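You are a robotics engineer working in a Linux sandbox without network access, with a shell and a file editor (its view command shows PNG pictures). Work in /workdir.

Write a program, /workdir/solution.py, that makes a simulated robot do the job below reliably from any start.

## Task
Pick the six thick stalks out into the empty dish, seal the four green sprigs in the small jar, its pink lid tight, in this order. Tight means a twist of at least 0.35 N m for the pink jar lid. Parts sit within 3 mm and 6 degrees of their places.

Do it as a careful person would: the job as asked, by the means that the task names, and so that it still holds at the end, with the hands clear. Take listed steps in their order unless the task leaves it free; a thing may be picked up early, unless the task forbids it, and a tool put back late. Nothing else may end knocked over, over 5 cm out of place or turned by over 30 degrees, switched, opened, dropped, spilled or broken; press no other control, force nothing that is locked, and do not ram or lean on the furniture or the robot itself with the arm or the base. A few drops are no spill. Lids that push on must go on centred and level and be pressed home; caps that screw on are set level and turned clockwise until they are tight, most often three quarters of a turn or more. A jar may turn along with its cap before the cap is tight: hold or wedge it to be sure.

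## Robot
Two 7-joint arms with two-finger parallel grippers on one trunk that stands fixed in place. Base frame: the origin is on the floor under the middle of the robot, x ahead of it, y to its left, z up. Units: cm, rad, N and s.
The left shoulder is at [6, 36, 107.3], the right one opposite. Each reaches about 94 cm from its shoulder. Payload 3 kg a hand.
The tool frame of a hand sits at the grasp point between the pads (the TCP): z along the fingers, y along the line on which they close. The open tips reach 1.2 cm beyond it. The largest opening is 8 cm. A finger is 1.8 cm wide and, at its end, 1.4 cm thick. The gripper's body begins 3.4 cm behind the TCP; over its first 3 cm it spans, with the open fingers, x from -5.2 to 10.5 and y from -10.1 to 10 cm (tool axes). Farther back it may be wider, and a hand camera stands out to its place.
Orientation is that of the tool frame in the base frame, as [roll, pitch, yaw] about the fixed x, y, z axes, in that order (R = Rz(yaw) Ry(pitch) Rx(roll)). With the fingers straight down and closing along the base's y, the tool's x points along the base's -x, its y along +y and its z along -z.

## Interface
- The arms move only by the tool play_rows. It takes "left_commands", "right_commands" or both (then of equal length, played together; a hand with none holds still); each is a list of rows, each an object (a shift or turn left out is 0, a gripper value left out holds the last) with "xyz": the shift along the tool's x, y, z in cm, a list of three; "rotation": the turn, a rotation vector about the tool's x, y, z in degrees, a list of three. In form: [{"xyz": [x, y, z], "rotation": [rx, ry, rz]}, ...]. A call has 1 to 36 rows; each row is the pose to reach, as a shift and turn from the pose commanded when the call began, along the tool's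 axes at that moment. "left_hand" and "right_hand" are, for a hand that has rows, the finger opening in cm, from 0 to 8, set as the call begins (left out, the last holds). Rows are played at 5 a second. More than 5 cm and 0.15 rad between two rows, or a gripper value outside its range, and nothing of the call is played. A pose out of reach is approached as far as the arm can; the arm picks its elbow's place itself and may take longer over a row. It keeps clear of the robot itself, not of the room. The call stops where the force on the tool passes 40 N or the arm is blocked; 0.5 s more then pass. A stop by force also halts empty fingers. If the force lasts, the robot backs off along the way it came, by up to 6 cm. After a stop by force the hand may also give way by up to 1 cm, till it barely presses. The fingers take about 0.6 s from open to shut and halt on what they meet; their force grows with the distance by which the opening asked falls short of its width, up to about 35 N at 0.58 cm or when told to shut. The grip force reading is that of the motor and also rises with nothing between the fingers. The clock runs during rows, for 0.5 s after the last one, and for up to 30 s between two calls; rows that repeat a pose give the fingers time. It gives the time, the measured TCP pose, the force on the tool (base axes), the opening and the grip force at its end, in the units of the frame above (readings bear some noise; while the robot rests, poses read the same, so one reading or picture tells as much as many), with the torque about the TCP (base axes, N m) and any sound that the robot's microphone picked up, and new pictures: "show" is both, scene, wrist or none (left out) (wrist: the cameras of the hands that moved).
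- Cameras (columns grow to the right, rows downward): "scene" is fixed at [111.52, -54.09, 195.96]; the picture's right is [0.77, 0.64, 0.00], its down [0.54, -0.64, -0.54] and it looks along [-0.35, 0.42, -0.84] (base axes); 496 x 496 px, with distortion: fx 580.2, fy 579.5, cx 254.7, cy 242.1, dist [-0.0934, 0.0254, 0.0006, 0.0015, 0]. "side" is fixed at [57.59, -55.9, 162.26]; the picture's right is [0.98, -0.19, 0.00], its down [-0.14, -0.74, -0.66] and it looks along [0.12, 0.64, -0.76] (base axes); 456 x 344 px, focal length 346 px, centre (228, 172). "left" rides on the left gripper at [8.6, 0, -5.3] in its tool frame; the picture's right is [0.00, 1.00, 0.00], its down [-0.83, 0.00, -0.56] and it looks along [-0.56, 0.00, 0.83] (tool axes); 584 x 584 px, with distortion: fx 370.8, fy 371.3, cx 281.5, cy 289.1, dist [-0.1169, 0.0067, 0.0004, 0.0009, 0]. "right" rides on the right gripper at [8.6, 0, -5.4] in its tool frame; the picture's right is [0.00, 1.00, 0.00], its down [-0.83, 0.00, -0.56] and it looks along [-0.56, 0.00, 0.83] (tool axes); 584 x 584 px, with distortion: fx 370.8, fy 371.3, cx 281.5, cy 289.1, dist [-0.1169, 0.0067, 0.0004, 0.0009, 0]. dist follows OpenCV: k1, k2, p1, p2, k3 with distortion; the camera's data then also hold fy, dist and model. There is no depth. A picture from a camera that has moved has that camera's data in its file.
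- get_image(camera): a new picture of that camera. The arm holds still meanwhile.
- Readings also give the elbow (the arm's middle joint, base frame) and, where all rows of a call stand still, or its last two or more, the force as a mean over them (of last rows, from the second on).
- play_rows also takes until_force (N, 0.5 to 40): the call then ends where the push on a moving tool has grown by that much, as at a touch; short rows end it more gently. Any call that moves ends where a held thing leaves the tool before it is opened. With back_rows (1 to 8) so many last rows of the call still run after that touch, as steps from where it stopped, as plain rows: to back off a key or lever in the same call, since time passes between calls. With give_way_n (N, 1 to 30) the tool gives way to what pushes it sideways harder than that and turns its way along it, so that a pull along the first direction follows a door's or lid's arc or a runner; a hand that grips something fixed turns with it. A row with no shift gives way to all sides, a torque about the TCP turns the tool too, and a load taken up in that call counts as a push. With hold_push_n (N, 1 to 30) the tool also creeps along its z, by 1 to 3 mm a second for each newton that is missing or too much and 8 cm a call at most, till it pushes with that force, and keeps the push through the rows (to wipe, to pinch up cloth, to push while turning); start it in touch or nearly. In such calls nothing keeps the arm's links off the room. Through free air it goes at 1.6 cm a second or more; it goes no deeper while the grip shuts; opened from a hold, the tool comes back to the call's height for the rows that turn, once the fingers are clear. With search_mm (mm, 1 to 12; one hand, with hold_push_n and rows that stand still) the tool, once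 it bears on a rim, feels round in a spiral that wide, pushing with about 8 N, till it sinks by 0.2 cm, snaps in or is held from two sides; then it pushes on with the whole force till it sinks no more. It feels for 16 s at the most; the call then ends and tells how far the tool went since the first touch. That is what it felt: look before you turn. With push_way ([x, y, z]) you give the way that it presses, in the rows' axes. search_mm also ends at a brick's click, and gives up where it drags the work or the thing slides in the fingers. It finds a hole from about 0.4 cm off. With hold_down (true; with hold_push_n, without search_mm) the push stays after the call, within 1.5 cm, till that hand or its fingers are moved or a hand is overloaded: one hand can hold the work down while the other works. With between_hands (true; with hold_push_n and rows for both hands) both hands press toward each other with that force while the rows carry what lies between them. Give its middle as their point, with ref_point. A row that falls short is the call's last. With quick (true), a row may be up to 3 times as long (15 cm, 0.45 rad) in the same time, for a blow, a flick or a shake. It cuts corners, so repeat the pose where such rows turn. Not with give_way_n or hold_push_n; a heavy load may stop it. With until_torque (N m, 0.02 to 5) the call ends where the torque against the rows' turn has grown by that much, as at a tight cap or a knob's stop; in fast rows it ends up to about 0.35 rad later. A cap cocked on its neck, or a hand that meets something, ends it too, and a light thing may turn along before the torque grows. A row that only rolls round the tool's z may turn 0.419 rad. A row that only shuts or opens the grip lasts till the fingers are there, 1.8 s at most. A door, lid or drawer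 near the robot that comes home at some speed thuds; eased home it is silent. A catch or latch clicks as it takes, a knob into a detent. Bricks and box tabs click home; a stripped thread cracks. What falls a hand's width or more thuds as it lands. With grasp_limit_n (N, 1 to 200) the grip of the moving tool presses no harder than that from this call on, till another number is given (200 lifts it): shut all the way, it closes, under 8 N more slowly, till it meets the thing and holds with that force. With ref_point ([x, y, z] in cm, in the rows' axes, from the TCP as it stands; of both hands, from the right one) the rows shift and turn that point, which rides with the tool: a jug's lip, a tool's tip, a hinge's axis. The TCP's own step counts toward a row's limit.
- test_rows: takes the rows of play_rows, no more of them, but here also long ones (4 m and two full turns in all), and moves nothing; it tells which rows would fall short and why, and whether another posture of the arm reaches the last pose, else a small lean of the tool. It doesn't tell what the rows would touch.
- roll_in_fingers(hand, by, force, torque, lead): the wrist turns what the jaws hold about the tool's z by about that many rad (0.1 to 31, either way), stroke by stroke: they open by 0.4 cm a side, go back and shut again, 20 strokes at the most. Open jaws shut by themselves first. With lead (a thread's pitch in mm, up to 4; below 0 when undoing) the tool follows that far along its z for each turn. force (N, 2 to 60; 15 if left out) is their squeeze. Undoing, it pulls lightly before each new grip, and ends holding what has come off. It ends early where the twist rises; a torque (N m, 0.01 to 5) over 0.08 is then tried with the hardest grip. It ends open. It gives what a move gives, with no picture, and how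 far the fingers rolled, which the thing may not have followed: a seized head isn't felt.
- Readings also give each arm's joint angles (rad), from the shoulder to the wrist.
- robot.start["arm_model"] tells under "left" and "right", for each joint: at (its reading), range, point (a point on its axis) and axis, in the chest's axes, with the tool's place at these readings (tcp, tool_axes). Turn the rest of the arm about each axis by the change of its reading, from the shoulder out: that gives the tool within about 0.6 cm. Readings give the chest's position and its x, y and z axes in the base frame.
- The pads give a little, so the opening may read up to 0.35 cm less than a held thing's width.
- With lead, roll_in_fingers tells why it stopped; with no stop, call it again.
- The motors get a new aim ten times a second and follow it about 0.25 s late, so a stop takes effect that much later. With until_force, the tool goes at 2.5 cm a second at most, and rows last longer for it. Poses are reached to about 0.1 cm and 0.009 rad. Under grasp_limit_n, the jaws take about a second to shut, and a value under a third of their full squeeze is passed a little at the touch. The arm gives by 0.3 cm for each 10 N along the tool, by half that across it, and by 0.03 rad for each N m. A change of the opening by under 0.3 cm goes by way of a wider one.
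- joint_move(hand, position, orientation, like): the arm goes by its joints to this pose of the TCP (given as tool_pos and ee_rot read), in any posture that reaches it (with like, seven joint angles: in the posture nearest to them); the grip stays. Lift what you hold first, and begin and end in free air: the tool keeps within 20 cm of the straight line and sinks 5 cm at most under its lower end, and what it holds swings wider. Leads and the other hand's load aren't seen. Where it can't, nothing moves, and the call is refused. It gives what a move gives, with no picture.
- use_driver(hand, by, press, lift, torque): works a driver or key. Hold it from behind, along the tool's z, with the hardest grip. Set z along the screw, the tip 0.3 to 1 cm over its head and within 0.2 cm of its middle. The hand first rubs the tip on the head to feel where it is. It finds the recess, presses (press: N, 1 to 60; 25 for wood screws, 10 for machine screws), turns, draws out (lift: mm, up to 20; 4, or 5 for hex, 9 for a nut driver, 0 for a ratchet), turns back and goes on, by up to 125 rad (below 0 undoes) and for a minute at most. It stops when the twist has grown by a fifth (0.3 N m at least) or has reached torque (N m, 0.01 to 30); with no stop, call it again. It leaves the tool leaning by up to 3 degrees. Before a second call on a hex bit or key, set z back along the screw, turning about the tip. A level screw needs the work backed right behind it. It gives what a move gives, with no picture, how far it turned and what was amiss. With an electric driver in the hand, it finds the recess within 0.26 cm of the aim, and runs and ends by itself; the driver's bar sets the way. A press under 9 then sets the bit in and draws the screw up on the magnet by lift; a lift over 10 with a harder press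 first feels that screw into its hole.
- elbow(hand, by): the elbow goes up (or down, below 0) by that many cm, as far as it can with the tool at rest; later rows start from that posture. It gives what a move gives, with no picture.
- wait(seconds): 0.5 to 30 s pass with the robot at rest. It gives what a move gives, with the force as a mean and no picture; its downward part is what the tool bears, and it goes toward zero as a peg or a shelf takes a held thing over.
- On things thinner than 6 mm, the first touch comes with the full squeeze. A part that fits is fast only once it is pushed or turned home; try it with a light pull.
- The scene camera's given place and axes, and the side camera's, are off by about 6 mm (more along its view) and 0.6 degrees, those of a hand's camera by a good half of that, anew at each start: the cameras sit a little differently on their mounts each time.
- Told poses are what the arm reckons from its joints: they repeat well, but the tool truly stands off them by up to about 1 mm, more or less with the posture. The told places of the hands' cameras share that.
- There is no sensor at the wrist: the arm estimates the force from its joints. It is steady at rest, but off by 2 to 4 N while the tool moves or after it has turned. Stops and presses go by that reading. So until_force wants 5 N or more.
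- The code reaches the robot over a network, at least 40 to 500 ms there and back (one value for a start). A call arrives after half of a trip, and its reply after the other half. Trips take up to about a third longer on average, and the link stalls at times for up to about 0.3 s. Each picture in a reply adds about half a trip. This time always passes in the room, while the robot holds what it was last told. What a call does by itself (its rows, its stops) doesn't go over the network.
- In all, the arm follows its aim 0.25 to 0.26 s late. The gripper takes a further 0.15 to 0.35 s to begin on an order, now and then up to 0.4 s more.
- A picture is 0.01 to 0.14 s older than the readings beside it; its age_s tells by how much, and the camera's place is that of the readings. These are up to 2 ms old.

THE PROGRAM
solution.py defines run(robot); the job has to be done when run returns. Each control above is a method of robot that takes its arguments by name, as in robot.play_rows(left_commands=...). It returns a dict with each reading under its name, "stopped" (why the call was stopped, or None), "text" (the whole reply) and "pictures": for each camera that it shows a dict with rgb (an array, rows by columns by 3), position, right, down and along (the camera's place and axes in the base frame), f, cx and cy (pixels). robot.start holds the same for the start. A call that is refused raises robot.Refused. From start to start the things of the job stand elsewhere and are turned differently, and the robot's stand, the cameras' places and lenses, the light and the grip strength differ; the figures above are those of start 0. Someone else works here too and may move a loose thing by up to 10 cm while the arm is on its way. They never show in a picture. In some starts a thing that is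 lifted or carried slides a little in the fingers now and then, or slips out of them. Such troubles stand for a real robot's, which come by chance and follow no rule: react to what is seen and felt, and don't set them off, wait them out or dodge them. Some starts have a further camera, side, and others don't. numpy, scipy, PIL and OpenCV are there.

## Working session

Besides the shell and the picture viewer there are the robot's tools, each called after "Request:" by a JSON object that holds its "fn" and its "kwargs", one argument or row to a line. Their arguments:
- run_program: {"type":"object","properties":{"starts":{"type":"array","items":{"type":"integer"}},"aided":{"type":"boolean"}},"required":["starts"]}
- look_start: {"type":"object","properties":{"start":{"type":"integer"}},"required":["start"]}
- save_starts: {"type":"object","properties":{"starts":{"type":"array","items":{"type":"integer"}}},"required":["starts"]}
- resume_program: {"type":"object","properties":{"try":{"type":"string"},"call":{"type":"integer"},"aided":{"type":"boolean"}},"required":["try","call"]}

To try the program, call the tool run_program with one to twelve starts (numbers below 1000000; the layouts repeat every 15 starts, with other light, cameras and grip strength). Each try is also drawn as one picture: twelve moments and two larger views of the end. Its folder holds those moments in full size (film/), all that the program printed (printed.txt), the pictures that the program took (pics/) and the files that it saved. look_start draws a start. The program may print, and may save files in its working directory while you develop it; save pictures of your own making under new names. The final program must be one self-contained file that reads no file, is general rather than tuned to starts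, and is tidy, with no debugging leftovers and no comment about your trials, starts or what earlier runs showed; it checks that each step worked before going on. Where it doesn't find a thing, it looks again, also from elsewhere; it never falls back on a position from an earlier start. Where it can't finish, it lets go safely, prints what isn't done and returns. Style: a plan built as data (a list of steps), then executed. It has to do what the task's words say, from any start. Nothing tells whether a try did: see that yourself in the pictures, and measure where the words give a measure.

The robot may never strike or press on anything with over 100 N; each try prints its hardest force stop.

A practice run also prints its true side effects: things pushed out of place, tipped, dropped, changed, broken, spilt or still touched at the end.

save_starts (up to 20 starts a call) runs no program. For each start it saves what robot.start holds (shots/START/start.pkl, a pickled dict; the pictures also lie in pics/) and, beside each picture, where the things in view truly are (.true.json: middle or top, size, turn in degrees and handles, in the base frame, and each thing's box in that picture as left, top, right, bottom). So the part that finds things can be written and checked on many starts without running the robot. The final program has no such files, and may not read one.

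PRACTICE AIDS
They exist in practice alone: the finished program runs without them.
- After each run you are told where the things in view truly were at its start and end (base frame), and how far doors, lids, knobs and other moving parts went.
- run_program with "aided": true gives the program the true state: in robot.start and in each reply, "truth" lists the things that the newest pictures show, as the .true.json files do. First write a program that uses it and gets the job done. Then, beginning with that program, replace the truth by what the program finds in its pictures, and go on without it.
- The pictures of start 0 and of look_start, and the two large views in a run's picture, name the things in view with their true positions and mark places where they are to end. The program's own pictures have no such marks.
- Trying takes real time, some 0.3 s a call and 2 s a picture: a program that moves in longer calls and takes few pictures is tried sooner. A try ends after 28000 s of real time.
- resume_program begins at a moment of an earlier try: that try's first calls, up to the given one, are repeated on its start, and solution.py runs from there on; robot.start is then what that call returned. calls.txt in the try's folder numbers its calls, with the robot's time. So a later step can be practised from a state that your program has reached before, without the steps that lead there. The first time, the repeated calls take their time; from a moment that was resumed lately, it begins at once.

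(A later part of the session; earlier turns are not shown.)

Request:
{"fn": "run_program", "kwargs": {
  "starts": [62,67,70,74,68,65],
  "aided": true
}}

```text
start 62: the program ran to its end; ended at 1140 s after 506 calls; force stops 0; side effects: none; picture: runs/018_start62/film.png
truly, at the start (base frame, cm): empty steel dish middle [72.4, 21.7, 77.5], turned -42.0 degrees; thick stalk middle [59.8, 41.0, 76.6], turned -65.0 degrees; thick stalk middle [51.0, 26.1, 76.3], turned 139.0 degrees; thick stalk middle [70.1, 36.7, 76.3], turned -128.0 degrees; thick stalk middle [42.8, 44.1, 76.6], turned -46.0 degrees; thick stalk middle [41.0, 71.2, 76.3], turned 145.0 degrees; thick stalk middle [33.3, 44.0, 76.3], turned 136.0 degrees; sample jar middle [39.8, 63.8, 80.4], turned -50.0 degrees; green sprig middle [32.9, 71.1, 76.9], turned -38.0 degrees; green sprig middle [39.5, 51.3, 77.2], turned -167.0 degrees; green sprig middle [43.2, 33.7, 76.9], turned 24.0 degrees; green sprig middle [52.7, 55.5, 77.2], turned 131.0 degrees; pink jar lid middle [31.0, 57.1, 76.8], turned -50.0 degrees; picking tray middle [51.5, 46.2, 78.2], turned 45.0 degrees
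truly, at the end (base frame, cm): empty steel dish middle [72.4, 21.7, 77.5], turned -42.0 degrees; thick stalk middle [70.8, 20.2, 76.6], turned -44.0 degrees; thick stalk middle [72.5, 21.8, 76.6], turned 138.0 degrees; thick stalk middle [75.2, 25.1, 76.6], turned -42.0 degrees; thick stalk middle [67.9, 16.9, 76.6], turned -41.0 degrees; thick stalk middle [69.5, 18.4, 76.6], turned 139.0 degrees; thick stalk middle [73.9, 23.2, 76.6], turned 139.0 degrees; sample jar middle [36.6, 65.9, 80.4], turned 154.0 degrees; green sprig middle [37.8, 66.3, 77.8], turned -169.0 degrees; green sprig middle [36.4, 64.5, 77.4], turned 173.0 degrees; green sprig middle [35.7, 67.0, 77.3], turned -132.0 degrees; green sprig middle [36.3, 64.7, 79.3], turned 170.0 degrees; pink jar lid middle [36.6, 65.9, 84.3], turned 155.0 degrees; stalk tray middle [35.4, 115.3, 78.2], turned -45.0 degrees
truly, parts that move: syrup pump slides from 0 (shut) to 13 (open) mm: -0 at the start, -0 to -0 on the way, -0 at the end; scale tare button slides from 0 (shut) to 2 (open) mm: -0 at the start, -0 to -0 on the way, -0 at the end
 167 SETBACK something is in the way
 484 SETBACK no stalk lies there
 752 SETBACK the fingers did not close on a sprig alone
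Could not run the lid down its thread: the lid did not run down its thread.
Done. | real 2101s cpu 57s pics 144

start 67: the program ran to its end; ended at 1382 s after 531 calls; force stops 0; side effects: none; picture: runs/018_start67/film.png
truly, at the start (base frame, cm): empty steel dish middle [69.0, -26.7, 77.5], turned -91.0 degrees; thick stalk middle [63.4, -2.7, 76.6], turned -98.0 degrees; thick stalk middle [75.7, -14.8, 76.3], turned -161.0 degrees; thick stalk middle [81.9, 16.9, 76.3], turned 149.0 degrees; thick stalk middle [82.8, 1.1, 76.3], turned -72.0 degrees; thick stalk middle [66.3, 41.2, 76.3], turned -61.0 degrees; thick stalk middle [60.3, 3.0, 76.6], turned 97.0 degrees; sample jar middle [74.6, 29.7, 80.4], turned 154.0 degrees; green sprig middle [59.0, 31.0, 76.9], turned -115.0 degrees; green sprig middle [55.0, 9.3, 76.9], turned -100.0 degrees; green sprig middle [58.3, 23.7, 76.9], turned 14.0 degrees; green sprig middle [70.2, 6.7, 77.2], turned -16.0 degrees; pink jar lid middle [66.3, 27.6, 76.8], turned -83.0 degrees; picking tray middle [67.5, 6.0, 78.2], turned 0.0 degrees; small screw lid middle [86.0, 26.0, 76.7], turned -90.0 degrees; open packing jar middle [92.5, 18.5, 81.2], turned -75.0 degrees
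truly, at the end (base frame, cm): empty steel dish middle [69.0, -26.7, 77.5], turned -91.0 degrees; thick stalk middle [73.4, -26.7, 76.6], turned -94.0 degrees; thick stalk middle [68.2, -26.5, 76.6], turned -90.0 degrees; thick stalk middle [64.7, -25.6, 76.6], turned 91.0 degrees; thick stalk middle [66.1, -26.6, 76.6], turned -81.0 degrees; thick stalk middle [62.0, -25.5, 76.6], turned -92.0 degrees; thick stalk middle [67.5, -26.4, 76.6], turned 89.0 degrees; sample jar middle [78.7, 35.7, 80.4], turned 169.0 degrees; green sprig middle [77.2, 35.6, 79.2], turned -85.0 degrees; green sprig middle [77.4, 35.1, 77.3], turned -67.0 degrees; green sprig middle [79.5, 36.4, 77.6], turned 21.0 degrees; green sprig middle [79.5, 34.7, 79.4], turned -177.0 degrees; pink jar lid middle [78.7, 35.7, 84.6], turned -145.0 degrees; small screw lid middle [86.0, 26.0, 76.7], turned -90.0 degrees; teapot lid middle [81.0, -58.3, 101.4], turned -80.0 degrees; open packing jar middle [92.5, 18.5, 81.2], turned -75.0 degrees
 197 SETBACK no stalk lies there
 279 SETBACK the arm fell short
 570 SETBACK the arm fell short
Could not run the lid down its thread: the load slipped out of the fingers.
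Could not run the lid down its thread: the lid did not run down its thread.
Could not run the lid down its thread: the lid did not run down its thread.
Not done: run the lid down its thread; tighten the lid; check the closed jar; take the hands away. | real 2362s cpu 113s pics 161

start 70: the program ran to its end; ended at 1296 s after 463 calls; force stops 0; side effects: none; picture: runs/018_start70/film.png
truly, at the start (base frame, cm): empty steel dish middle [73.7, -14.6, 77.5], turned -114.0 degrees; thick stalk middle [77.5, 16.0, 76.6], turned -98.0 degrees; thick stalk middle [73.1, 18.9, 76.6], turned 82.0 degrees; thick stalk middle [86.4, 12.8, 76.3], turned -132.0 degrees; thick stalk middle [59.0, 7.0, 76.3], turned 84.0 degrees; thick stalk middle [64.8, 8.4, 76.6], turned -100.0 degrees; thick stalk middle [77.9, 38.4, 76.3], turned -26.0 degrees; sample jar middle [75.0, 46.9, 80.4], turned 70.0 degrees; green sprig middle [84.6, 43.0, 76.9], turned -160.0 degrees; green sprig middle [86.8, 28.0, 76.9], turned 57.0 degrees; green sprig middle [76.6, 22.8, 77.2], turned -95.0 degrees; green sprig middle [72.1, 7.7, 77.2], turned -90.0 degrees; pink jar lid middle [67.8, 40.3, 76.8], turned -71.0 degrees
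truly, at the end (base frame, cm): empty steel dish middle [73.6, -14.6, 77.5], turned -114.0 degrees; thick stalk middle [67.4, -11.8, 76.6], turned -112.0 degrees; thick stalk middle [73.5, -15.0, 76.6], turned 64.0 degrees; thick stalk middle [71.7, -14.1, 76.6], turned -121.0 degrees; thick stalk middle [69.7, -12.9, 76.6], turned 66.0 degrees; thick stalk middle [75.8, -15.8, 76.6], turned -112.0 degrees; thick stalk middle [68.7, -12.4, 76.6], turned -116.0 degrees; sample jar middle [74.2, 46.8, 80.4], turned 110.0 degrees; green sprig middle [74.8, 47.9, 77.4], turned 128.0 degrees; green sprig middle [72.8, 46.7, 77.4], turned 104.0 degrees; green sprig middle [74.7, 45.7, 78.1], turned 114.0 degrees; green sprig middle [73.4, 47.4, 79.2], turned 48.0 degrees; pink jar lid middle [74.2, 46.8, 84.6], turned -131.0 degrees; small screw lid middle [91.0, 36.0, 76.7], turned -90.0 degrees; teapot lid middle [86.1, -48.3, 101.4], turned -80.0 degrees; teacup middle [81.0, -68.0, 94.1], turned -110.0 degrees
truly, parts that move: scale tare button slides from 0 (shut) to 2 (open) mm: -0 at the start, -0 to -0 on the way, -0 at the end
 214 SETBACK the arm fell short
Could not run the lid down its thread: the lid did not run down its thread.
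Could not run the lid down its thread: the lid did not run down its thread.
Could not run the lid down its thread: the lid did not run down its thread.
Not done: run the lid down its thread; tighten the lid; check the closed jar; take the hands away. | real 2134s cpu 72s pics 142

start 74: the program ran to its end; ended at 1063 s after 451 calls; force stops 0; side effects: none; picture: runs/018_start74/film.png
truly, at the start (base frame, cm): empty steel dish middle [65.6, -22.0, 77.5], turned -91.0 degrees; thick stalk middle [78.3, 27.8, 76.3], turned -77.0 degrees; thick stalk middle [66.3, 4.8, 76.6], turned -35.0 degrees; thick stalk middle [81.9, 16.4, 76.3], turned -95.0 degrees; thick stalk middle [80.5, -1.9, 76.3], turned 94.0 degrees; thick stalk middle [82.1, 6.9, 76.3], turned -117.0 degrees; thick stalk middle [66.1, 38.2, 76.3], turned 41.0 degrees; sample jar middle [73.0, 29.5, 80.4], turned -90.0 degrees; green sprig middle [76.8, 42.0, 76.9], turned -67.0 degrees; green sprig middle [85.4, 34.1, 76.9], turned -162.0 degrees; green sprig middle [54.7, -8.4, 76.9], turned -88.0 degrees; green sprig middle [59.1, 39.7, 76.9], turned -146.0 degrees; pink jar lid middle [62.0, 30.0, 76.8], turned -90.0 degrees; picking tray middle [67.5, 6.0, 78.2], turned 0.0 degrees; batch card middle [88.5, -25.0, 76.1], turned -87.0 degrees
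truly, at the end (base frame, cm): empty steel dish middle [65.6, -22.0, 77.5], turned -91.0 degrees; thick stalk middle [61.4, -20.9, 76.6], turned -91.0 degrees; thick stalk middle [69.2, -22.0, 76.6], turned -90.0 degrees; thick stalk middle [63.4, -21.8, 76.6], turned 89.0 degrees; thick stalk middle [71.0, -22.0, 76.6], turned 89.0 degrees; thick stalk middle [58.6, -21.9, 76.6], turned -92.0 degrees; thick stalk middle [65.8, -20.9, 76.6], turned -97.0 degrees; sample jar middle [69.3, 49.4, 80.4], turned -72.0 degrees; green sprig middle [76.8, 42.0, 76.9], turned -67.0 degrees; green sprig middle [85.4, 34.1, 76.9], turned -162.0 degrees; green sprig middle [54.0, -9.0, 76.9], turned -75.0 degrees; green sprig middle [59.1, 39.7, 76.9], turned -146.0 degrees; pink jar lid middle [62.0, 30.0, 76.8], turned -90.0 degrees; teapot lid middle [81.0, -58.3, 101.4], turned -80.0 degrees; teapot middle [81.0, -58.0, 95.7], turned -80.0 degrees; teacup middle [76.0, -78.0, 94.1], turned -110.0 degrees
 160 SETBACK no stalk lies there
 174 SETBACK the arm fell short
 418 SETBACK the fingers did not close on a stalk alone
 660 SETBACK the fingers did not close on a stalk alone
 677 SETBACK the arm fell short
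 736 SETBACK the fingers did not close on a stalk alone
 754 SETBACK the arm fell short
Could not pick the six stalks into the dish: only 5 of the 6 stalks are in place.
Not done: pick the six stalks into the dish; put the four sprigs into the jar; slide the tray and the dish back; set the lid on the jar; run the lid down its thread; tighten the lid; check the closed jar; take the hands away. | real 1825s cpu 123s pics 153

start 68: the program ran to its end; ended at 966 s after 411 calls; force stops 0; side effects: none; picture: runs/018_start68/film.png
truly, at the start (base frame, cm): empty steel dish middle [65.3, -24.3, 77.5], turned -90.0 degrees; thick stalk middle [80.3, -5.4, 76.3], turned -102.0 degrees; thick stalk middle [65.7, 4.2, 76.6], turned -34.0 degrees; thick stalk middle [74.9, 1.8, 76.6], turned 96.0 degrees; thick stalk middle [61.9, -2.4, 76.6], turned -81.0 degrees; thick stalk middle [61.6, 12.0, 76.6], turned 41.0 degrees; thick stalk middle [67.8, -2.8, 76.6], turned 108.0 degrees; sample jar middle [62.8, 44.1, 80.4], turned -142.0 degrees; green sprig middle [77.2, 27.0, 76.9], turned 143.0 degrees; green sprig middle [71.1, 41.5, 76.9], turned 30.0 degrees; green sprig middle [67.2, 26.5, 76.9], turned -118.0 degrees; green sprig middle [57.0, 25.4, 76.9], turned -54.0 degrees; pink jar lid middle [65.2, 34.8, 76.8], turned -78.0 degrees; picking tray middle [66.9, 5.4, 78.2], turned 1.0 degrees; batch card middle [88.5, -25.0, 76.1], turned -87.0 degrees
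truly, at the end (base frame, cm): empty steel dish middle [65.3, -24.3, 77.5], turned -90.0 degrees; thick stalk middle [59.1, -24.3, 76.6], turned -45.0 degrees; thick stalk middle [65.3, -24.3, 76.6], turned -90.0 degrees; thick stalk middle [71.7, -24.5, 76.6], turned 89.0 degrees; thick stalk middle [67.4, -24.1, 76.6], turned -90.0 degrees; thick stalk middle [69.4, -24.5, 76.6], turned 90.0 degrees; thick stalk middle [63.0, -24.4, 76.6], turned 93.0 degrees; sample jar middle [63.1, 44.2, 80.4], turned 100.0 degrees; green sprig middle [63.0, 43.0, 77.3], turned 19.0 degrees; green sprig middle [62.2, 44.2, 79.2], turned -66.0 degrees; green sprig middle [62.1, 45.3, 77.4], turned 40.0 degrees; green sprig middle [64.5, 44.7, 77.9], turned -74.0 degrees; pink jar lid middle [63.1, 44.2, 84.3], turned 164.0 degrees; teapot lid middle [81.0, -58.3, 101.4], turned -80.0 degrees; teapot middle [81.0, -58.0, 95.7], turned -80.0 degrees; teacup middle [76.0, -78.0, 94.1], turned -110.0 degrees
 156 SETBACK the load slipped out of the fingers
Done. | real 1714s cpu 44s pics 120

start 65: the program ran to its end; ended at 1327 s after 507 calls; force stops 1, the hardest at 40 N; side effects: none; picture: runs/018_start65/film.png
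truly, at the start (base frame, cm): empty steel dish middle [69.0, -22.3, 77.5], turned 97.0 degrees; thick stalk middle [79.4, 28.3, 76.3], turned -100.0 degrees; thick stalk middle [65.1, 26.2, 76.3], turned -161.0 degrees; thick stalk middle [71.0, -3.0, 76.6], turned 40.0 degrees; thick stalk middle [62.6, 0.9, 76.6], turned -107.0 degrees; thick stalk middle [70.5, 3.2, 76.6], turned 18.0 degrees; thick stalk middle [54.6, 12.8, 76.3], turned -107.0 degrees; sample jar middle [81.6, 37.7, 80.4], turned -6.0 degrees; green sprig middle [71.9, 26.4, 76.9], turned -142.0 degrees; green sprig middle [83.9, 13.1, 76.9], turned 171.0 degrees; green sprig middle [58.2, 26.7, 76.9], turned 69.0 degrees; green sprig middle [82.8, 1.7, 76.9], turned 94.0 degrees; pink jar lid middle [64.2, 33.9, 76.8], turned -97.0 degrees; teapot lid middle [81.0, -58.3, 101.4], turned -80.0 degrees; teapot middle [81.0, -58.0, 95.7], turned -80.0 degrees; picking tray middle [67.5, 6.0, 78.2], turned 0.0 degrees
truly, at the end (base frame, cm): empty steel dish middle [69.0, -22.3, 77.5], turned 97.0 degrees; thick stalk middle [63.9, -21.1, 76.6], turned 51.0 degrees; thick stalk middle [68.9, -20.1, 76.6], turned 74.0 degrees; thick stalk middle [75.9, -21.4, 76.6], turned 97.0 degrees; thick stalk middle [71.3, -23.1, 76.6], turned -83.0 degrees; thick stalk middle [73.5, -21.6, 76.6], turned 97.0 degrees; thick stalk middle [65.0, -21.9, 76.6], turned -128.0 degrees; sample jar middle [82.0, 37.8, 80.4], turned 37.0 degrees; green sprig middle [80.8, 37.4, 77.9], turned 51.0 degrees; green sprig middle [82.8, 36.6, 77.4], turned -144.0 degrees; green sprig middle [82.0, 39.3, 77.4], turned -6.0 degrees; pink jar lid middle [82.0, 37.8, 84.6], turned -157.0 degrees; small screw lid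 middle [86.0, 26.0, 76.7], turned -90.0 degrees; teapot lid middle [81.0, -58.3, 101.4], turned -80.0 degrees; open packing jar middle [92.5, 18.5, 81.2], turned -75.0 degrees; scale tare button middle [102.1, 43.5, 77.7], slid to -0.0 (shut 0.0, open 0.2)
truly, parts that move: scale tare button slides from 0 (shut) to 2 (open) mm: -0 at the start, -0 to -0 on the way, -0 at the end
 313 SETBACK the arm fell short
 489 SETBACK the arm fell short
 517 SETBACK the arm fell short
 545 SETBACK the arm fell short
Could not run the lid down its thread: the lid did not run down its thread.
Could not run the lid down its thread: the lid did not run down its thread.
Could not run the lid down its thread: the lid did not run down its thread.
Not done: run the lid down its thread; tighten the lid; check the closed jar; take the hands away. | real 2251s cpu 88s pics 155
```

```bash
cd /workdir; ls runs | tail -20; wc -l src/*.py
```

```text
016_start49
016_start51
016_start52
016_start53
016_start55
016_start56
016_start57
016_start59
017_start38
017_start40
017_start52
017_start53
017_start55
017_start56
018_start62
018_start65
018_start67
018_start68
018_start70
018_start74
   85 src/a_head.py
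  199 src/b_view.py
  177 src/c_arm.py
  142 src/d_find.py
  173 src/e_small.py
  187 src/f_grasp.py
  234 src/g_look.py
  493 src/h_job.py
 1690 total
```

```bash
cd /workdir; cat src/a_head.py src/b_view.py src/c_arm.py
```

```text
"""Pick six stalks into the empty dish, then seal four sprigs in the small jar.

Lengths are in cm, angles in rad and places in the base frame unless said otherwise.
"""
import itertools
from contextlib import suppress
from dataclasses import dataclass, field, replace

import cv2
import numpy as np
from scipy import ndimage
from scipy.optimize import least_squares, minimize
from scipy.spatial.transform import Rotation

DEG = np.pi / 180
UP = np.array([0.0, 0.0, 1.0])
FINGERS_DOWN = np.diag([-1.0, 1.0, -1.0])

TRAY_SIZE, DISH_SIZE = (22.6, 32.0, 4.5), (17.0, 22.6, 3.0)
PAN_CORNER, PAN_FLANGE, PAN_WALL, PAN_FLOOR = 3.5, 1.45, 2.6, 0.3
JAR_RADIUS, JAR_HEIGHT, JAR_MOUTH = 2.9, 8.8, 2.58
BIG_JAR_RADIUS, BIG_JAR_HEIGHT, BIG_JAR_MOUTH = 3.8, 10.5, 3.4
LID_RADIUS, LID_HEIGHT, LID_GRIP, LID_LEAD = 3.0, 1.6, 1.45, 0.4
LID_RESTING, LID_SEATED = 7.92, 7.5
STALK_LENGTH, STALK_WIDTH = 7.0, 0.55
SPRIG_LENGTH, SPRIG_WIDTH = 3.1, 1.9
TRAVEL_HEIGHT = 14.0

# Edges of a finger as its camera sees them, in tool axes, with y counted from the pad.
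FINGER_EDGES = [[(0.98, 0.25, 0.92), (0.98, 1.37, 0.92), (0.98, 1.37, -0.44), (0.97, 2.21, -1.6)],
                [(0.98, 0.86, 0.82), (0.98, 0.86, -0.47), (0.97, 1.36, -1.6)],
                [(0.98, 0.86, -0.47), (-0.98, 0.86, -0.47), (-0.97, 1.36, -1.6)]]
# Outlines of the gripper's body across the tool's z: (least x, greatest x, half of y, z).
BODY_SECTIONS = [(-2.0, 2.0, 10.1, -3.4), (-2.5, 2.5, 10.1, -4.6), (-5.2, 10.5, 2.1, -4.6), (-3.1, 3.1, 10.3, -6.5),
                 (-5.2, 10.5, 2.1, -8.2), (-3.1, 3.1, 10.3, -10.0), (-5.0, 5.0, 5.0, -11.0)]


class Failed(Exception):
    """A step could not be done."""


# ---------------------------------------------------------------- geometry

def turn(vector):
    return Rotation.from_rotvec(vector).as_matrix()


def heading(angle):
    return np.stack([np.cos(angle), np.sin(angle)], -1)


def bearing(vector):
    return np.arctan2(vector[..., 1], vector[..., 0])


def wrap(angle, period=2 * np.pi):
    return (angle + period / 2) % period - period / 2


def norm(vector):
    return np.linalg.norm(vector, axis=-1)


def at_height(xy, z):
    xy = np.asarray(xy, float)[..., :2]
    return np.concatenate([xy, np.broadcast_to(z, xy.shape[:-1])[..., None]], -1)


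def attitude(yaw, lean=(0.0, 0.0)):
    """Tool axes: fingers down, turned by yaw, then tipped so that they point toward lean."""
    return turn([lean[1], -lean[0], 0.0]) @ turn(UP * yaw) @ FINGERS_DOWN


def yaw_and_lean(axes):
    yaw = np.arctan2(-axes[..., 1, 0] - axes[..., 0, 1], axes[..., 1, 1] - axes[..., 0, 0])
    return yaw, axes[..., :2, 2] / np.sinc(np.arccos(np.clip(-axes[..., 2:, 2], -1, 1)) / np.pi)


def climb(score, start, step):
    """The nearest maximum of score, and its value."""
    start = np.asarray(start, float)
    corners = start + np.vstack([np.zeros(len(start)), np.eye(len(start)) * step])
    best = minimize(lambda x: -score(x), start, method="Nelder-Mead",
                    options={"initial_simplex": corners, "xatol": 0.003, "fatol": 1.0})
    return best.x, -best.fun


# ---------------------------------------------------------------- pictures

def blur(image, sigma):
    return cv2.GaussianBlur(np.float32(image), (0, 0), sigma)


def pixel_values(image, pixels):
    return ndimage.map_coordinates(image, [pixels[..., 1], pixels[..., 0]], order=1, mode="nearest")


def ramp(value, low, high):
    return np.clip((value - low) / (high - low), 0, 1)


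@dataclass(eq=False)
class Camera:
    """What all views of one hand camera share: the correction of its mount, and its colour cast."""
    mount: np.ndarray = field(default_factory=lambda: np.zeros(6))
    cast: np.ndarray = field(default_factory=lambda: np.zeros(2, np.float32))


class View:
    """A picture from a hand camera."""

    def __init__(self, picture, camera, tool_pose, opening):
        self.rgb = np.ascontiguousarray(picture["rgb"], np.uint8)
        self.camera, self.mount, self.tool_pose, self.opening = camera, camera.mount, tool_pose, opening
        self.told_place = np.array(picture["position"], float)
        self.told_axes = np.array([picture[name] for name in ("right", "down", "along")], float).T
        self.lens = np.array([[picture["f"], 0, picture["cx"]],
                              [0, picture.get("fy", picture["f"]), picture["cy"]], [0, 0, 1]])
        self.distortion = np.array(picture.get("dist", np.zeros(5)), float)
        self.clear = self.past_gripper()
        self.light = np.log(blur(self.rgb.mean(2), 0.8) + 10)

    def pose(self):
        return self.told_place + self.told_axes @ self.mount[:3], self.told_axes @ turn(self.mount[3:])

    @property
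    def eye(self):
        return self.pose()[0]

    def project(self, points):
        place, axes = self.pose()
        local = (np.asarray(points, np.float32) - np.float32(place)) @ np.float32(axes)
        depth = np.maximum(local[..., 2], 1e-3)
        x, y = np.clip(local[..., 0] / depth, -2, 2), np.clip(local[..., 1] / depth, -2, 2)
        k1, k2, p1, p2, k3 = self.distortion.tolist()
        r2 = np.minimum(x * x + y * y, 2.5)
        gain = 1 + r2 * (k1 + r2 * (k2 + r2 * k3))
        x, y = x * gain + 2 * p1 * x * y + p2 * (r2 + 2 * x * x), y * gain + 2 * p2 * x * y + p1 * (r2 + 2 * y * y)
        return np.stack([x, y], -1) * np.float32(self.lens.diagonal()[:2]) + np.float32(self.lens[:2, 2])

    def own_rays(self, pixels):
        flat = cv2.undistortPointsIter(np.float64(pixels).reshape(-1, 1, 2), self.lens, self.distortion,
                                       None, None, (cv2.TERM_CRITERIA_COUNT, 20, 0))
        rays = at_height(flat.reshape(-1, 2), 1.0)
        return rays / norm(rays)[:, None]

    def on_level(self, pixels, z):
        place, axes = self.pose()
        rays = self.own_rays(pixels) @ axes.T
        return place + rays * ((z - place[2]) / np.minimum(rays[:, 2:], -1e-3))

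    def past_gripper(self):
        """The mask of the pixels that the gripper does not cover."""
        place, axes = self.tool_pose
        mask = np.ones(self.rgb.shape[:2], np.uint8)
        profile = [(0, 1.2), (1.4, 1.2), (0, -0.7), (2.7, -2.4), (2.7, -3.4), (0, -3.4)]
        for side in (-1, 1):
            corners = np.array([(x, side * (self.opening / 2 + y), z) for x in (-1.05, 1.05) for y, z in profile])
            cv2.fillConvexPoly(mask, cv2.convexHull(np.int32(self.project(place + corners @ axes.T))), 0)
        edge = self.project(place + np.array([(2.4, y, -3.4) for y in (-4, 0, 4)]) @ axes.T)
        mask[int(edge[:, 1].min()):] = 0
        return cv2.erode(mask, np.ones((15, 15), np.uint8))

    def chroma(self):
        """Red and blue over green, as logarithms, less the camera's cast."""
        level = np.log(blur(self.rgb, 0.9) + 8)
        return level[..., [0, 2]] - level[..., [1]] - self.camera.cast

    def tint(self, name):
        """How well each pixel has the named colour, from 0 to 1."""
        red, blue = np.moveaxis(self.chroma(), -1, 0)
        hue = np.arctan2(red, -blue) / DEG
        if name == "tan":
            return ramp(-blue, 0.08, 0.2) * ramp(hue, 0, 8) * ramp(hue, 52, 40)
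        if name == "green":
            return ramp(-blue, 0.25, 0.45) * ramp(hue, -31, -25) * ramp(hue, 2, -4)
        if name == "pink":
            return ramp(np.minimum(red, 1.5 * blue) * (1 + 4 * ramp(self.light, 5.0, 5.45)), 0.12, 0.26)
        return ramp(np.hypot(red, blue), 0.24, 0.14)

    def sample(self, points, image=None):
        """The image's values at a 2-D array of points, and whether each point is in sight."""
        pixels = self.project(points)
        values = cv2.remap(self.rgb if image is None else image, pixels, None, cv2.INTER_LINEAR,
                           borderMode=cv2.BORDER_REPLICATE)
        return values, cv2.remap(self.clear, pixels, None, cv2.INTER_NEAREST) > 0


class Grid:
    """A level patch of square cells; rows run along its first axis, columns along its second."""

    def __init__(self, centre, half, cell, yaw=0.0):
        self.centre, self.cell = np.array(centre[:2], float), cell
        self.axes = np.array([heading(yaw), heading(yaw + np.pi / 2)])
        self.middle = np.round(np.broadcast_to(half, 2) / cell).astype(int)
        self.shape = tuple(2 * self.middle + 1)
        self.xy = self.centre + (np.moveaxis(np.indices(self.shape), 0, -1) - self.middle) * cell @ self.axes

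    def index(self, xy):
        return (np.asarray(xy)[..., :2] - self.centre) @ self.axes.T / self.cell + self.middle

    def cells(self, xy):
        index = np.clip(np.round(self.index(xy)).astype(int), 0, np.array(self.shape) - 1)
        return index[..., 0], index[..., 1]


def fuse(layers, prior=0.0):
    """The weighted mean of (values, weight) layers, and their total weight."""
    total = weights = 0
    for values, weight in layers:
        total, weights = total + values * weight, weights + np.float32(weight)
    return total / (weights + prior + 1e-6), weights


def crossing(view_a, rays_a, view_b, rays_b):
    """Where pairs of rays come closest, and by what angle they miss each other."""
    (eye_a, axes_a), (eye_b, axes_b) = view_a.pose(), view_b.pose()
    a, b, base = rays_a @ axes_a.T, rays_b @ axes_b.T, eye_b - eye_a
    normal = np.cross(a, b)
    size = np.maximum(norm(normal), 1e-6)
    far_a, far_b = ((np.cross(base, ray) * normal).sum(1) / size ** 2 for ray in (b, a))
    return eye_a + a * far_a[:, None], normal @ base / size / np.hypot(far_a, far_b)


def sight_fingers(views):
    """Shift one camera's mount till the fingers' edges, the same in all its views, fall into place."""
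    view = views[0]
    place, axes = view.tool_pose
    outline = np.concatenate([np.linspace(a, b, 10) for line in FINGER_EDGES for a, b in zip(line, line[1:])])
    outline[:, 1] += view.opening / 2
    outline = place + np.concatenate([outline, outline * (1, -1, 1)]) @ axes.T
    edges = np.minimum(np.median([np.hypot(*np.gradient(v.light)) for v in views], 0), 0.15)
    view.mount[:] = 0

    def fit(shift, image):
        pixels = view.project(outline - (shift @ view.told_axes.T)[..., None, :])
        return pixel_values(image, pixels).mean(-1)

    shifts = np.array(list(itertools.product(np.arange(-1.2, 1.3, 0.12), repeat=3)))
    shift = shifts[fit(shifts, blur(edges, 2)).argmax()]
    edges = blur(edges, 0.8)
    view.mount[:3] = climb(lambda s: fit(s, edges), shift, 0.06)[0]
    return view, outline, view.project(outline)


def calibrate(views):
    """Correct the cameras' mounts by the fingers and by points matched between views. Returns those points."""
    mounts = list({id(view.mount): view.mount for view in views}.values())
    fingers = [sight_fingers([view for view in views if view.mount is mount]) for mount in mounts]
    for view in views:
        view.clear = view.past_gripper()
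    sift, matcher = cv2.SIFT_create(1500, contrastThreshold=0.02), cv2.BFMatcher()
    found = [(view, *sift.detectAndCompute(cv2.cvtColor(view.rgb, cv2.COLOR_RGB2GRAY), view.clear))
             for view in views]
    found = [(view, view.own_rays([k.pt for k in keys]), marks) for view, keys, marks in found if len(keys) > 9]
    pairs = []
    for (view_a, rays_a, marks_a), (view_b, rays_b, marks_b) in itertools.combinations(found, 2):
        if not 3 < norm(view_a.eye - view_b.eye) < 45:
            continue
        best = [m for m, second in matcher.knnMatch(marks_a, marks_b, 2) if m.distance < 0.75 * second.distance]
        a, b = rays_a[[m.queryIdx for m in best]], rays_b[[m.trainIdx for m in best]]
        points, miss = crossing(view_a, a, view_b, b)
        good = (abs(miss) < 0.04) & (points[:, 2] > -10) & (points[:, 2] < min(view_a.eye[2], view_b.eye[2]) - 10)
        if good.sum() > 5:
            pairs.append((view_a, a[good], view_b, b[good]))
    if not pairs:
        return np.zeros((0, 3))
    spread = np.tile([0.25] * 3 + [0.005] * 3, len(mounts))

    def misses(change):
        for mount, values in zip(mounts, (change * spread).reshape(-1, 6)):
            mount[:] = values
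        return np.concatenate([crossing(*pair)[1] for pair in pairs] + [
            (view.project(outline) - pixels).ravel() / view.lens[0, 0] for view, outline, pixels in fingers])

    change = np.concatenate(mounts) / spread
    for scale in (0.02, 0.008, 0.003, 0.002, 0.002):
        miss = misses(change)
        weight = 1 / (1 + (miss / scale) ** 2) / 0.004
        slopes = np.array([(misses(change + 0.01 * step) - miss) / 0.01 * weight for step in np.eye(len(change))])
        change -= np.linalg.solve(slopes @ slopes.T + np.eye(len(change)), slopes @ (miss * weight) + change)
    good = abs(misses(change)) < 0.003
    points = np.concatenate([crossing(*pair)[0] for pair in pairs])
    return points[good[:len(points)]]


# ---------------------------------------------------------------- arms

class Arm:
    """One arm with its gripper and camera. It keeps track of the pose last commanded."""

    YAW_SPAN = 142 * DEG

    def __init__(self, robot, side):
        self.robot, self.side, self.camera = robot, side, Camera()
        self.reply, self.holding, self.taken_at = robot.start, False, None
        model = robot.start["arm_model"][side]
        joints, fingers = np.array(model["point"]), np.array(model["tool_axes"])[2]
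        self.shoulder = robot.start["chest position"] + joints[0] @ np.array(robot.start["chest axes"])
        self.outward = np.sign(self.shoulder[1])
        self.length = norm(joints[3] - joints[1]) + norm(joints[4] - joints[3])
        hand = model["tcp"] - joints[4]
        self.hand_length = hand @ fingers
        self.wrist_offset = norm(hand - self.hand_length * fingers)
        self.middle_yaw = np.mean(model["range"][6]) * -(fingers @ model["axis"][6])
        self.place, self.axes = self.measured()
        self.eye = (robot.start["pictures"][side]["position"] - self.place) @ self.axes

    def call(self, control, **arguments):
        try:
            self.reply = getattr(self.robot, control)(**arguments)
        except self.robot.Refused as why:
            raise Failed(str(why)) from why

    def read(self, name):
        return self.reply[f"{self.side}_{name}"]

    def measured(self):
        return np.array(self.read("tool_pos")), Rotation.from_euler("xyz", self.read("ee_rot")).as_matrix()

    @property
    def width(self):
        return self.read("grip_width")

    @property
    def yaw(self):
        return yaw_and_lean(self.axes)[0]

    def azimuth(self, place):
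        return bearing(np.asarray(place)[..., :2] - self.shoulder[:2])

    def slack(self, place, axes):
        """How much farther the arm could stretch in this pose."""
        fingers = axes[..., 2]
        back = place - self.hand_length * fingers - self.shoulder
        along = (back * fingers).sum(-1)
        across = norm(back - along[..., None] * fingers)
        return self.length - np.hypot(along, across - self.wrist_offset)

    def twist(self, place, yaw):
        """How far the last joint is from the middle of its range."""
        return wrap(yaw - self.azimuth(place) - self.middle_yaw)

    def yaw_for(self, place, twist):
        return self.azimuth(place) + self.middle_yaw + np.clip(twist, -self.YAW_SPAN, self.YAW_SPAN)

    def strain(self, place, axes):
        """A cost for poses near the limits of the arm; infinite beyond them."""
        slack, twist = self.slack(place, axes), abs(self.twist(place, yaw_and_lean(axes)[0])) / self.YAW_SPAN
        crossed = ramp(-self.outward * self.azimuth(place), 42 * DEG, 55 * DEG)
        return np.where((slack > 0.3) & (twist < 1), 0.6 * ramp(slack, 2, 0.3) + 0.3 * twist ** 4 + 3 * crossed, np.inf)

    def follow(self, waypoints, step=4.0, swing=0.14, opening=None, **options):
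        """Move through (place, axes) waypoints. Returns whether a touch, if one was asked for, ended the move."""
        path, place, axes = [], self.place, self.axes
        for goal, goal_axes in waypoints:
            spin = Rotation.from_matrix(axes.T @ goal_axes).as_rotvec()
            count = int(np.ceil(max(norm(goal - place) / step, norm(spin) / swing, 1e-6)))
            path += [(place + (goal - place) * t, axes @ turn(spin * t)) for t in np.arange(1, count + 1) / count]
            place, axes = path[-1]
        for first in range(0, len(path), 36):
            part = path[first:first + 36]
            rows = [{"xyz": (self.axes.T @ (p - self.place)).tolist(),
                     "rotation": Rotation.from_matrix(self.axes.T @ a).as_rotvec(degrees=True).tolist()}
                    for p, a in part]
            order = {f"{self.side}_commands": rows}
            if opening is not None and first == 0:
                order[f"{self.side}_hand"] = float(min(opening, 8))
            self.call("play_rows", **order, **options)
            self.settle(*part[-1])
            stopped = self.reply["stopped"]
            note_reply(self) #DBG
            if self.holding and (self.width < 0.25 or "left the" in (stopped or "")):
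                self.holding = False
                raise Failed("the load slipped out of the fingers")
            if stopped and "until_force" not in options:
                raise Failed(stopped)
            if stopped:
                return True
            if norm(self.place - part[-1][0]) > 0.9:
                raise Failed("the arm fell short")
        return False

    def settle(self, goal, goal_axes):
        """Work out the commanded pose after a call, which may have ended part of the way along."""
        place, axes = self.measured()
        if self.reply["stopped"]:
            way = goal - self.place
            self.place = self.place + way * ((place - self.place) @ way) / max(way @ way, 1e-9)
        else:
            self.place, self.axes = goal, goal_axes
        if norm(place - self.place) > 0.45:
            self.place = place
        if Rotation.from_matrix(self.axes.T @ axes).magnitude() > 0.04:
            self.axes = axes

    def move(self, place, axes=None, **options):
        return self.follow([(place, self.axes if axes is None else axes)], **options)

    def travel(self, place, axes, height, **options):
        """Rise to height, cross over turning the wrist the way its range allows, and come down."""
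        start, end = (at_height(p, max(p[2], height)) for p in (self.place, place))
        (yaw0, lean0), (yaw1, lean1) = yaw_and_lean(self.axes), yaw_and_lean(axes)
        yaw1 = yaw0 + self.twist(end, yaw1) - self.twist(start, yaw0) + self.azimuth(end) - self.azimuth(start)
        legs = int(np.ceil(abs(yaw1 - yaw0) / 1.1 + 1e-6))
        route = [(start + (end - start) * t, attitude(yaw0 + (yaw1 - yaw0) * t, lean0 + (lean1 - lean0) * t))
                 for t in np.linspace(0, 1, legs + 1)]
        self.follow(route + [(place, axes)], **options)
        self.place, self.axes = self.measured()

    def untangle(self, height):
        """If the elbow or the forearm has wandered round, rise and go back to the plain posture."""
        joints, azimuth = self.read("joint angles"), self.azimuth(self.place)
        if max(abs(joints[0] - azimuth * -self.outward), abs(joints[2]), abs(joints[4]) - 0.4) < 1.6:
            return
        place = at_height(self.shoulder[:2] + 66 * heading(azimuth), height)
        axes = attitude(self.yaw_for(place, np.clip(self.twist(self.place, self.yaw), -1.5, 1.5)))
        self.move(at_height(self.place, max(self.place[2], height - 5)))
        with suppress(Failed):
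            self.call("joint_move", hand=self.side, position=place.tolist(),
                      orientation=Rotation.from_matrix(axes).as_euler("xyz").tolist(),
                      like=[float(azimuth * -self.outward), 0.5, 0, 1.6, 0, 1, float(np.clip(joints[6], -1.5, 1.5))])
        self.place, self.axes = self.measured()
        say("UNTANGLE", joints, self.read("joint angles"), self.reply["stopped"], self.holding) #DBG

    def lower(self, place):
        """Come down to a place in free air, giving up at the first touch."""
        if self.move(place, step=0.45, until_force=9):
            raise Failed("something is in the way")

    def feel_down(self, place, span):
        """Feel for a surface within span of the place's height. Returns how far above it that is, or None."""
        self.lower(place + UP * span)
        if not self.move(place - UP * 0.5, step=0.1, until_force=6):
            return None
        return self.measured()[0][2] - place[2]

    def grip(self, force):
        self.follow([(self.place, self.axes)] * 8, opening=0, grasp_limit_n=force)
        self.holding, self.taken_at = self.width > 0.25, (self.place, self.axes)
        return self.width

    def release(self, opening):
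        self.holding = False
        self.follow([(self.place, self.axes)] * 4, opening=opening)

    def picture(self):
        reply = self.robot.get_image(camera=self.side)
        note_picture(self, reply) #DBG
        return View(reply["pictures"][self.side], self.camera, self.measured(), self.width)

    def viewpoint(self, target, distance, yaw, oblique):
        """The pose in which the camera sees the target past the fingers, looking toward yaw and off the vertical."""
        aim = 23 * DEG
        yaw = self.yaw_for(target, self.twist(target, yaw))
        for lean in np.arange(0, 40, 3) * DEG:
            axes = attitude(yaw, heading(yaw) * (oblique - aim) + heading(self.azimuth(target)) * lean)
            place = target - axes @ (self.eye + distance * np.array([-np.sin(aim), 0, np.cos(aim)]))
            if self.slack(place, axes) > 1.5:
                break
        return place - at_height(heading(self.azimuth(place)), 0) * max(1.5 - self.slack(place, axes), 0), axes
```

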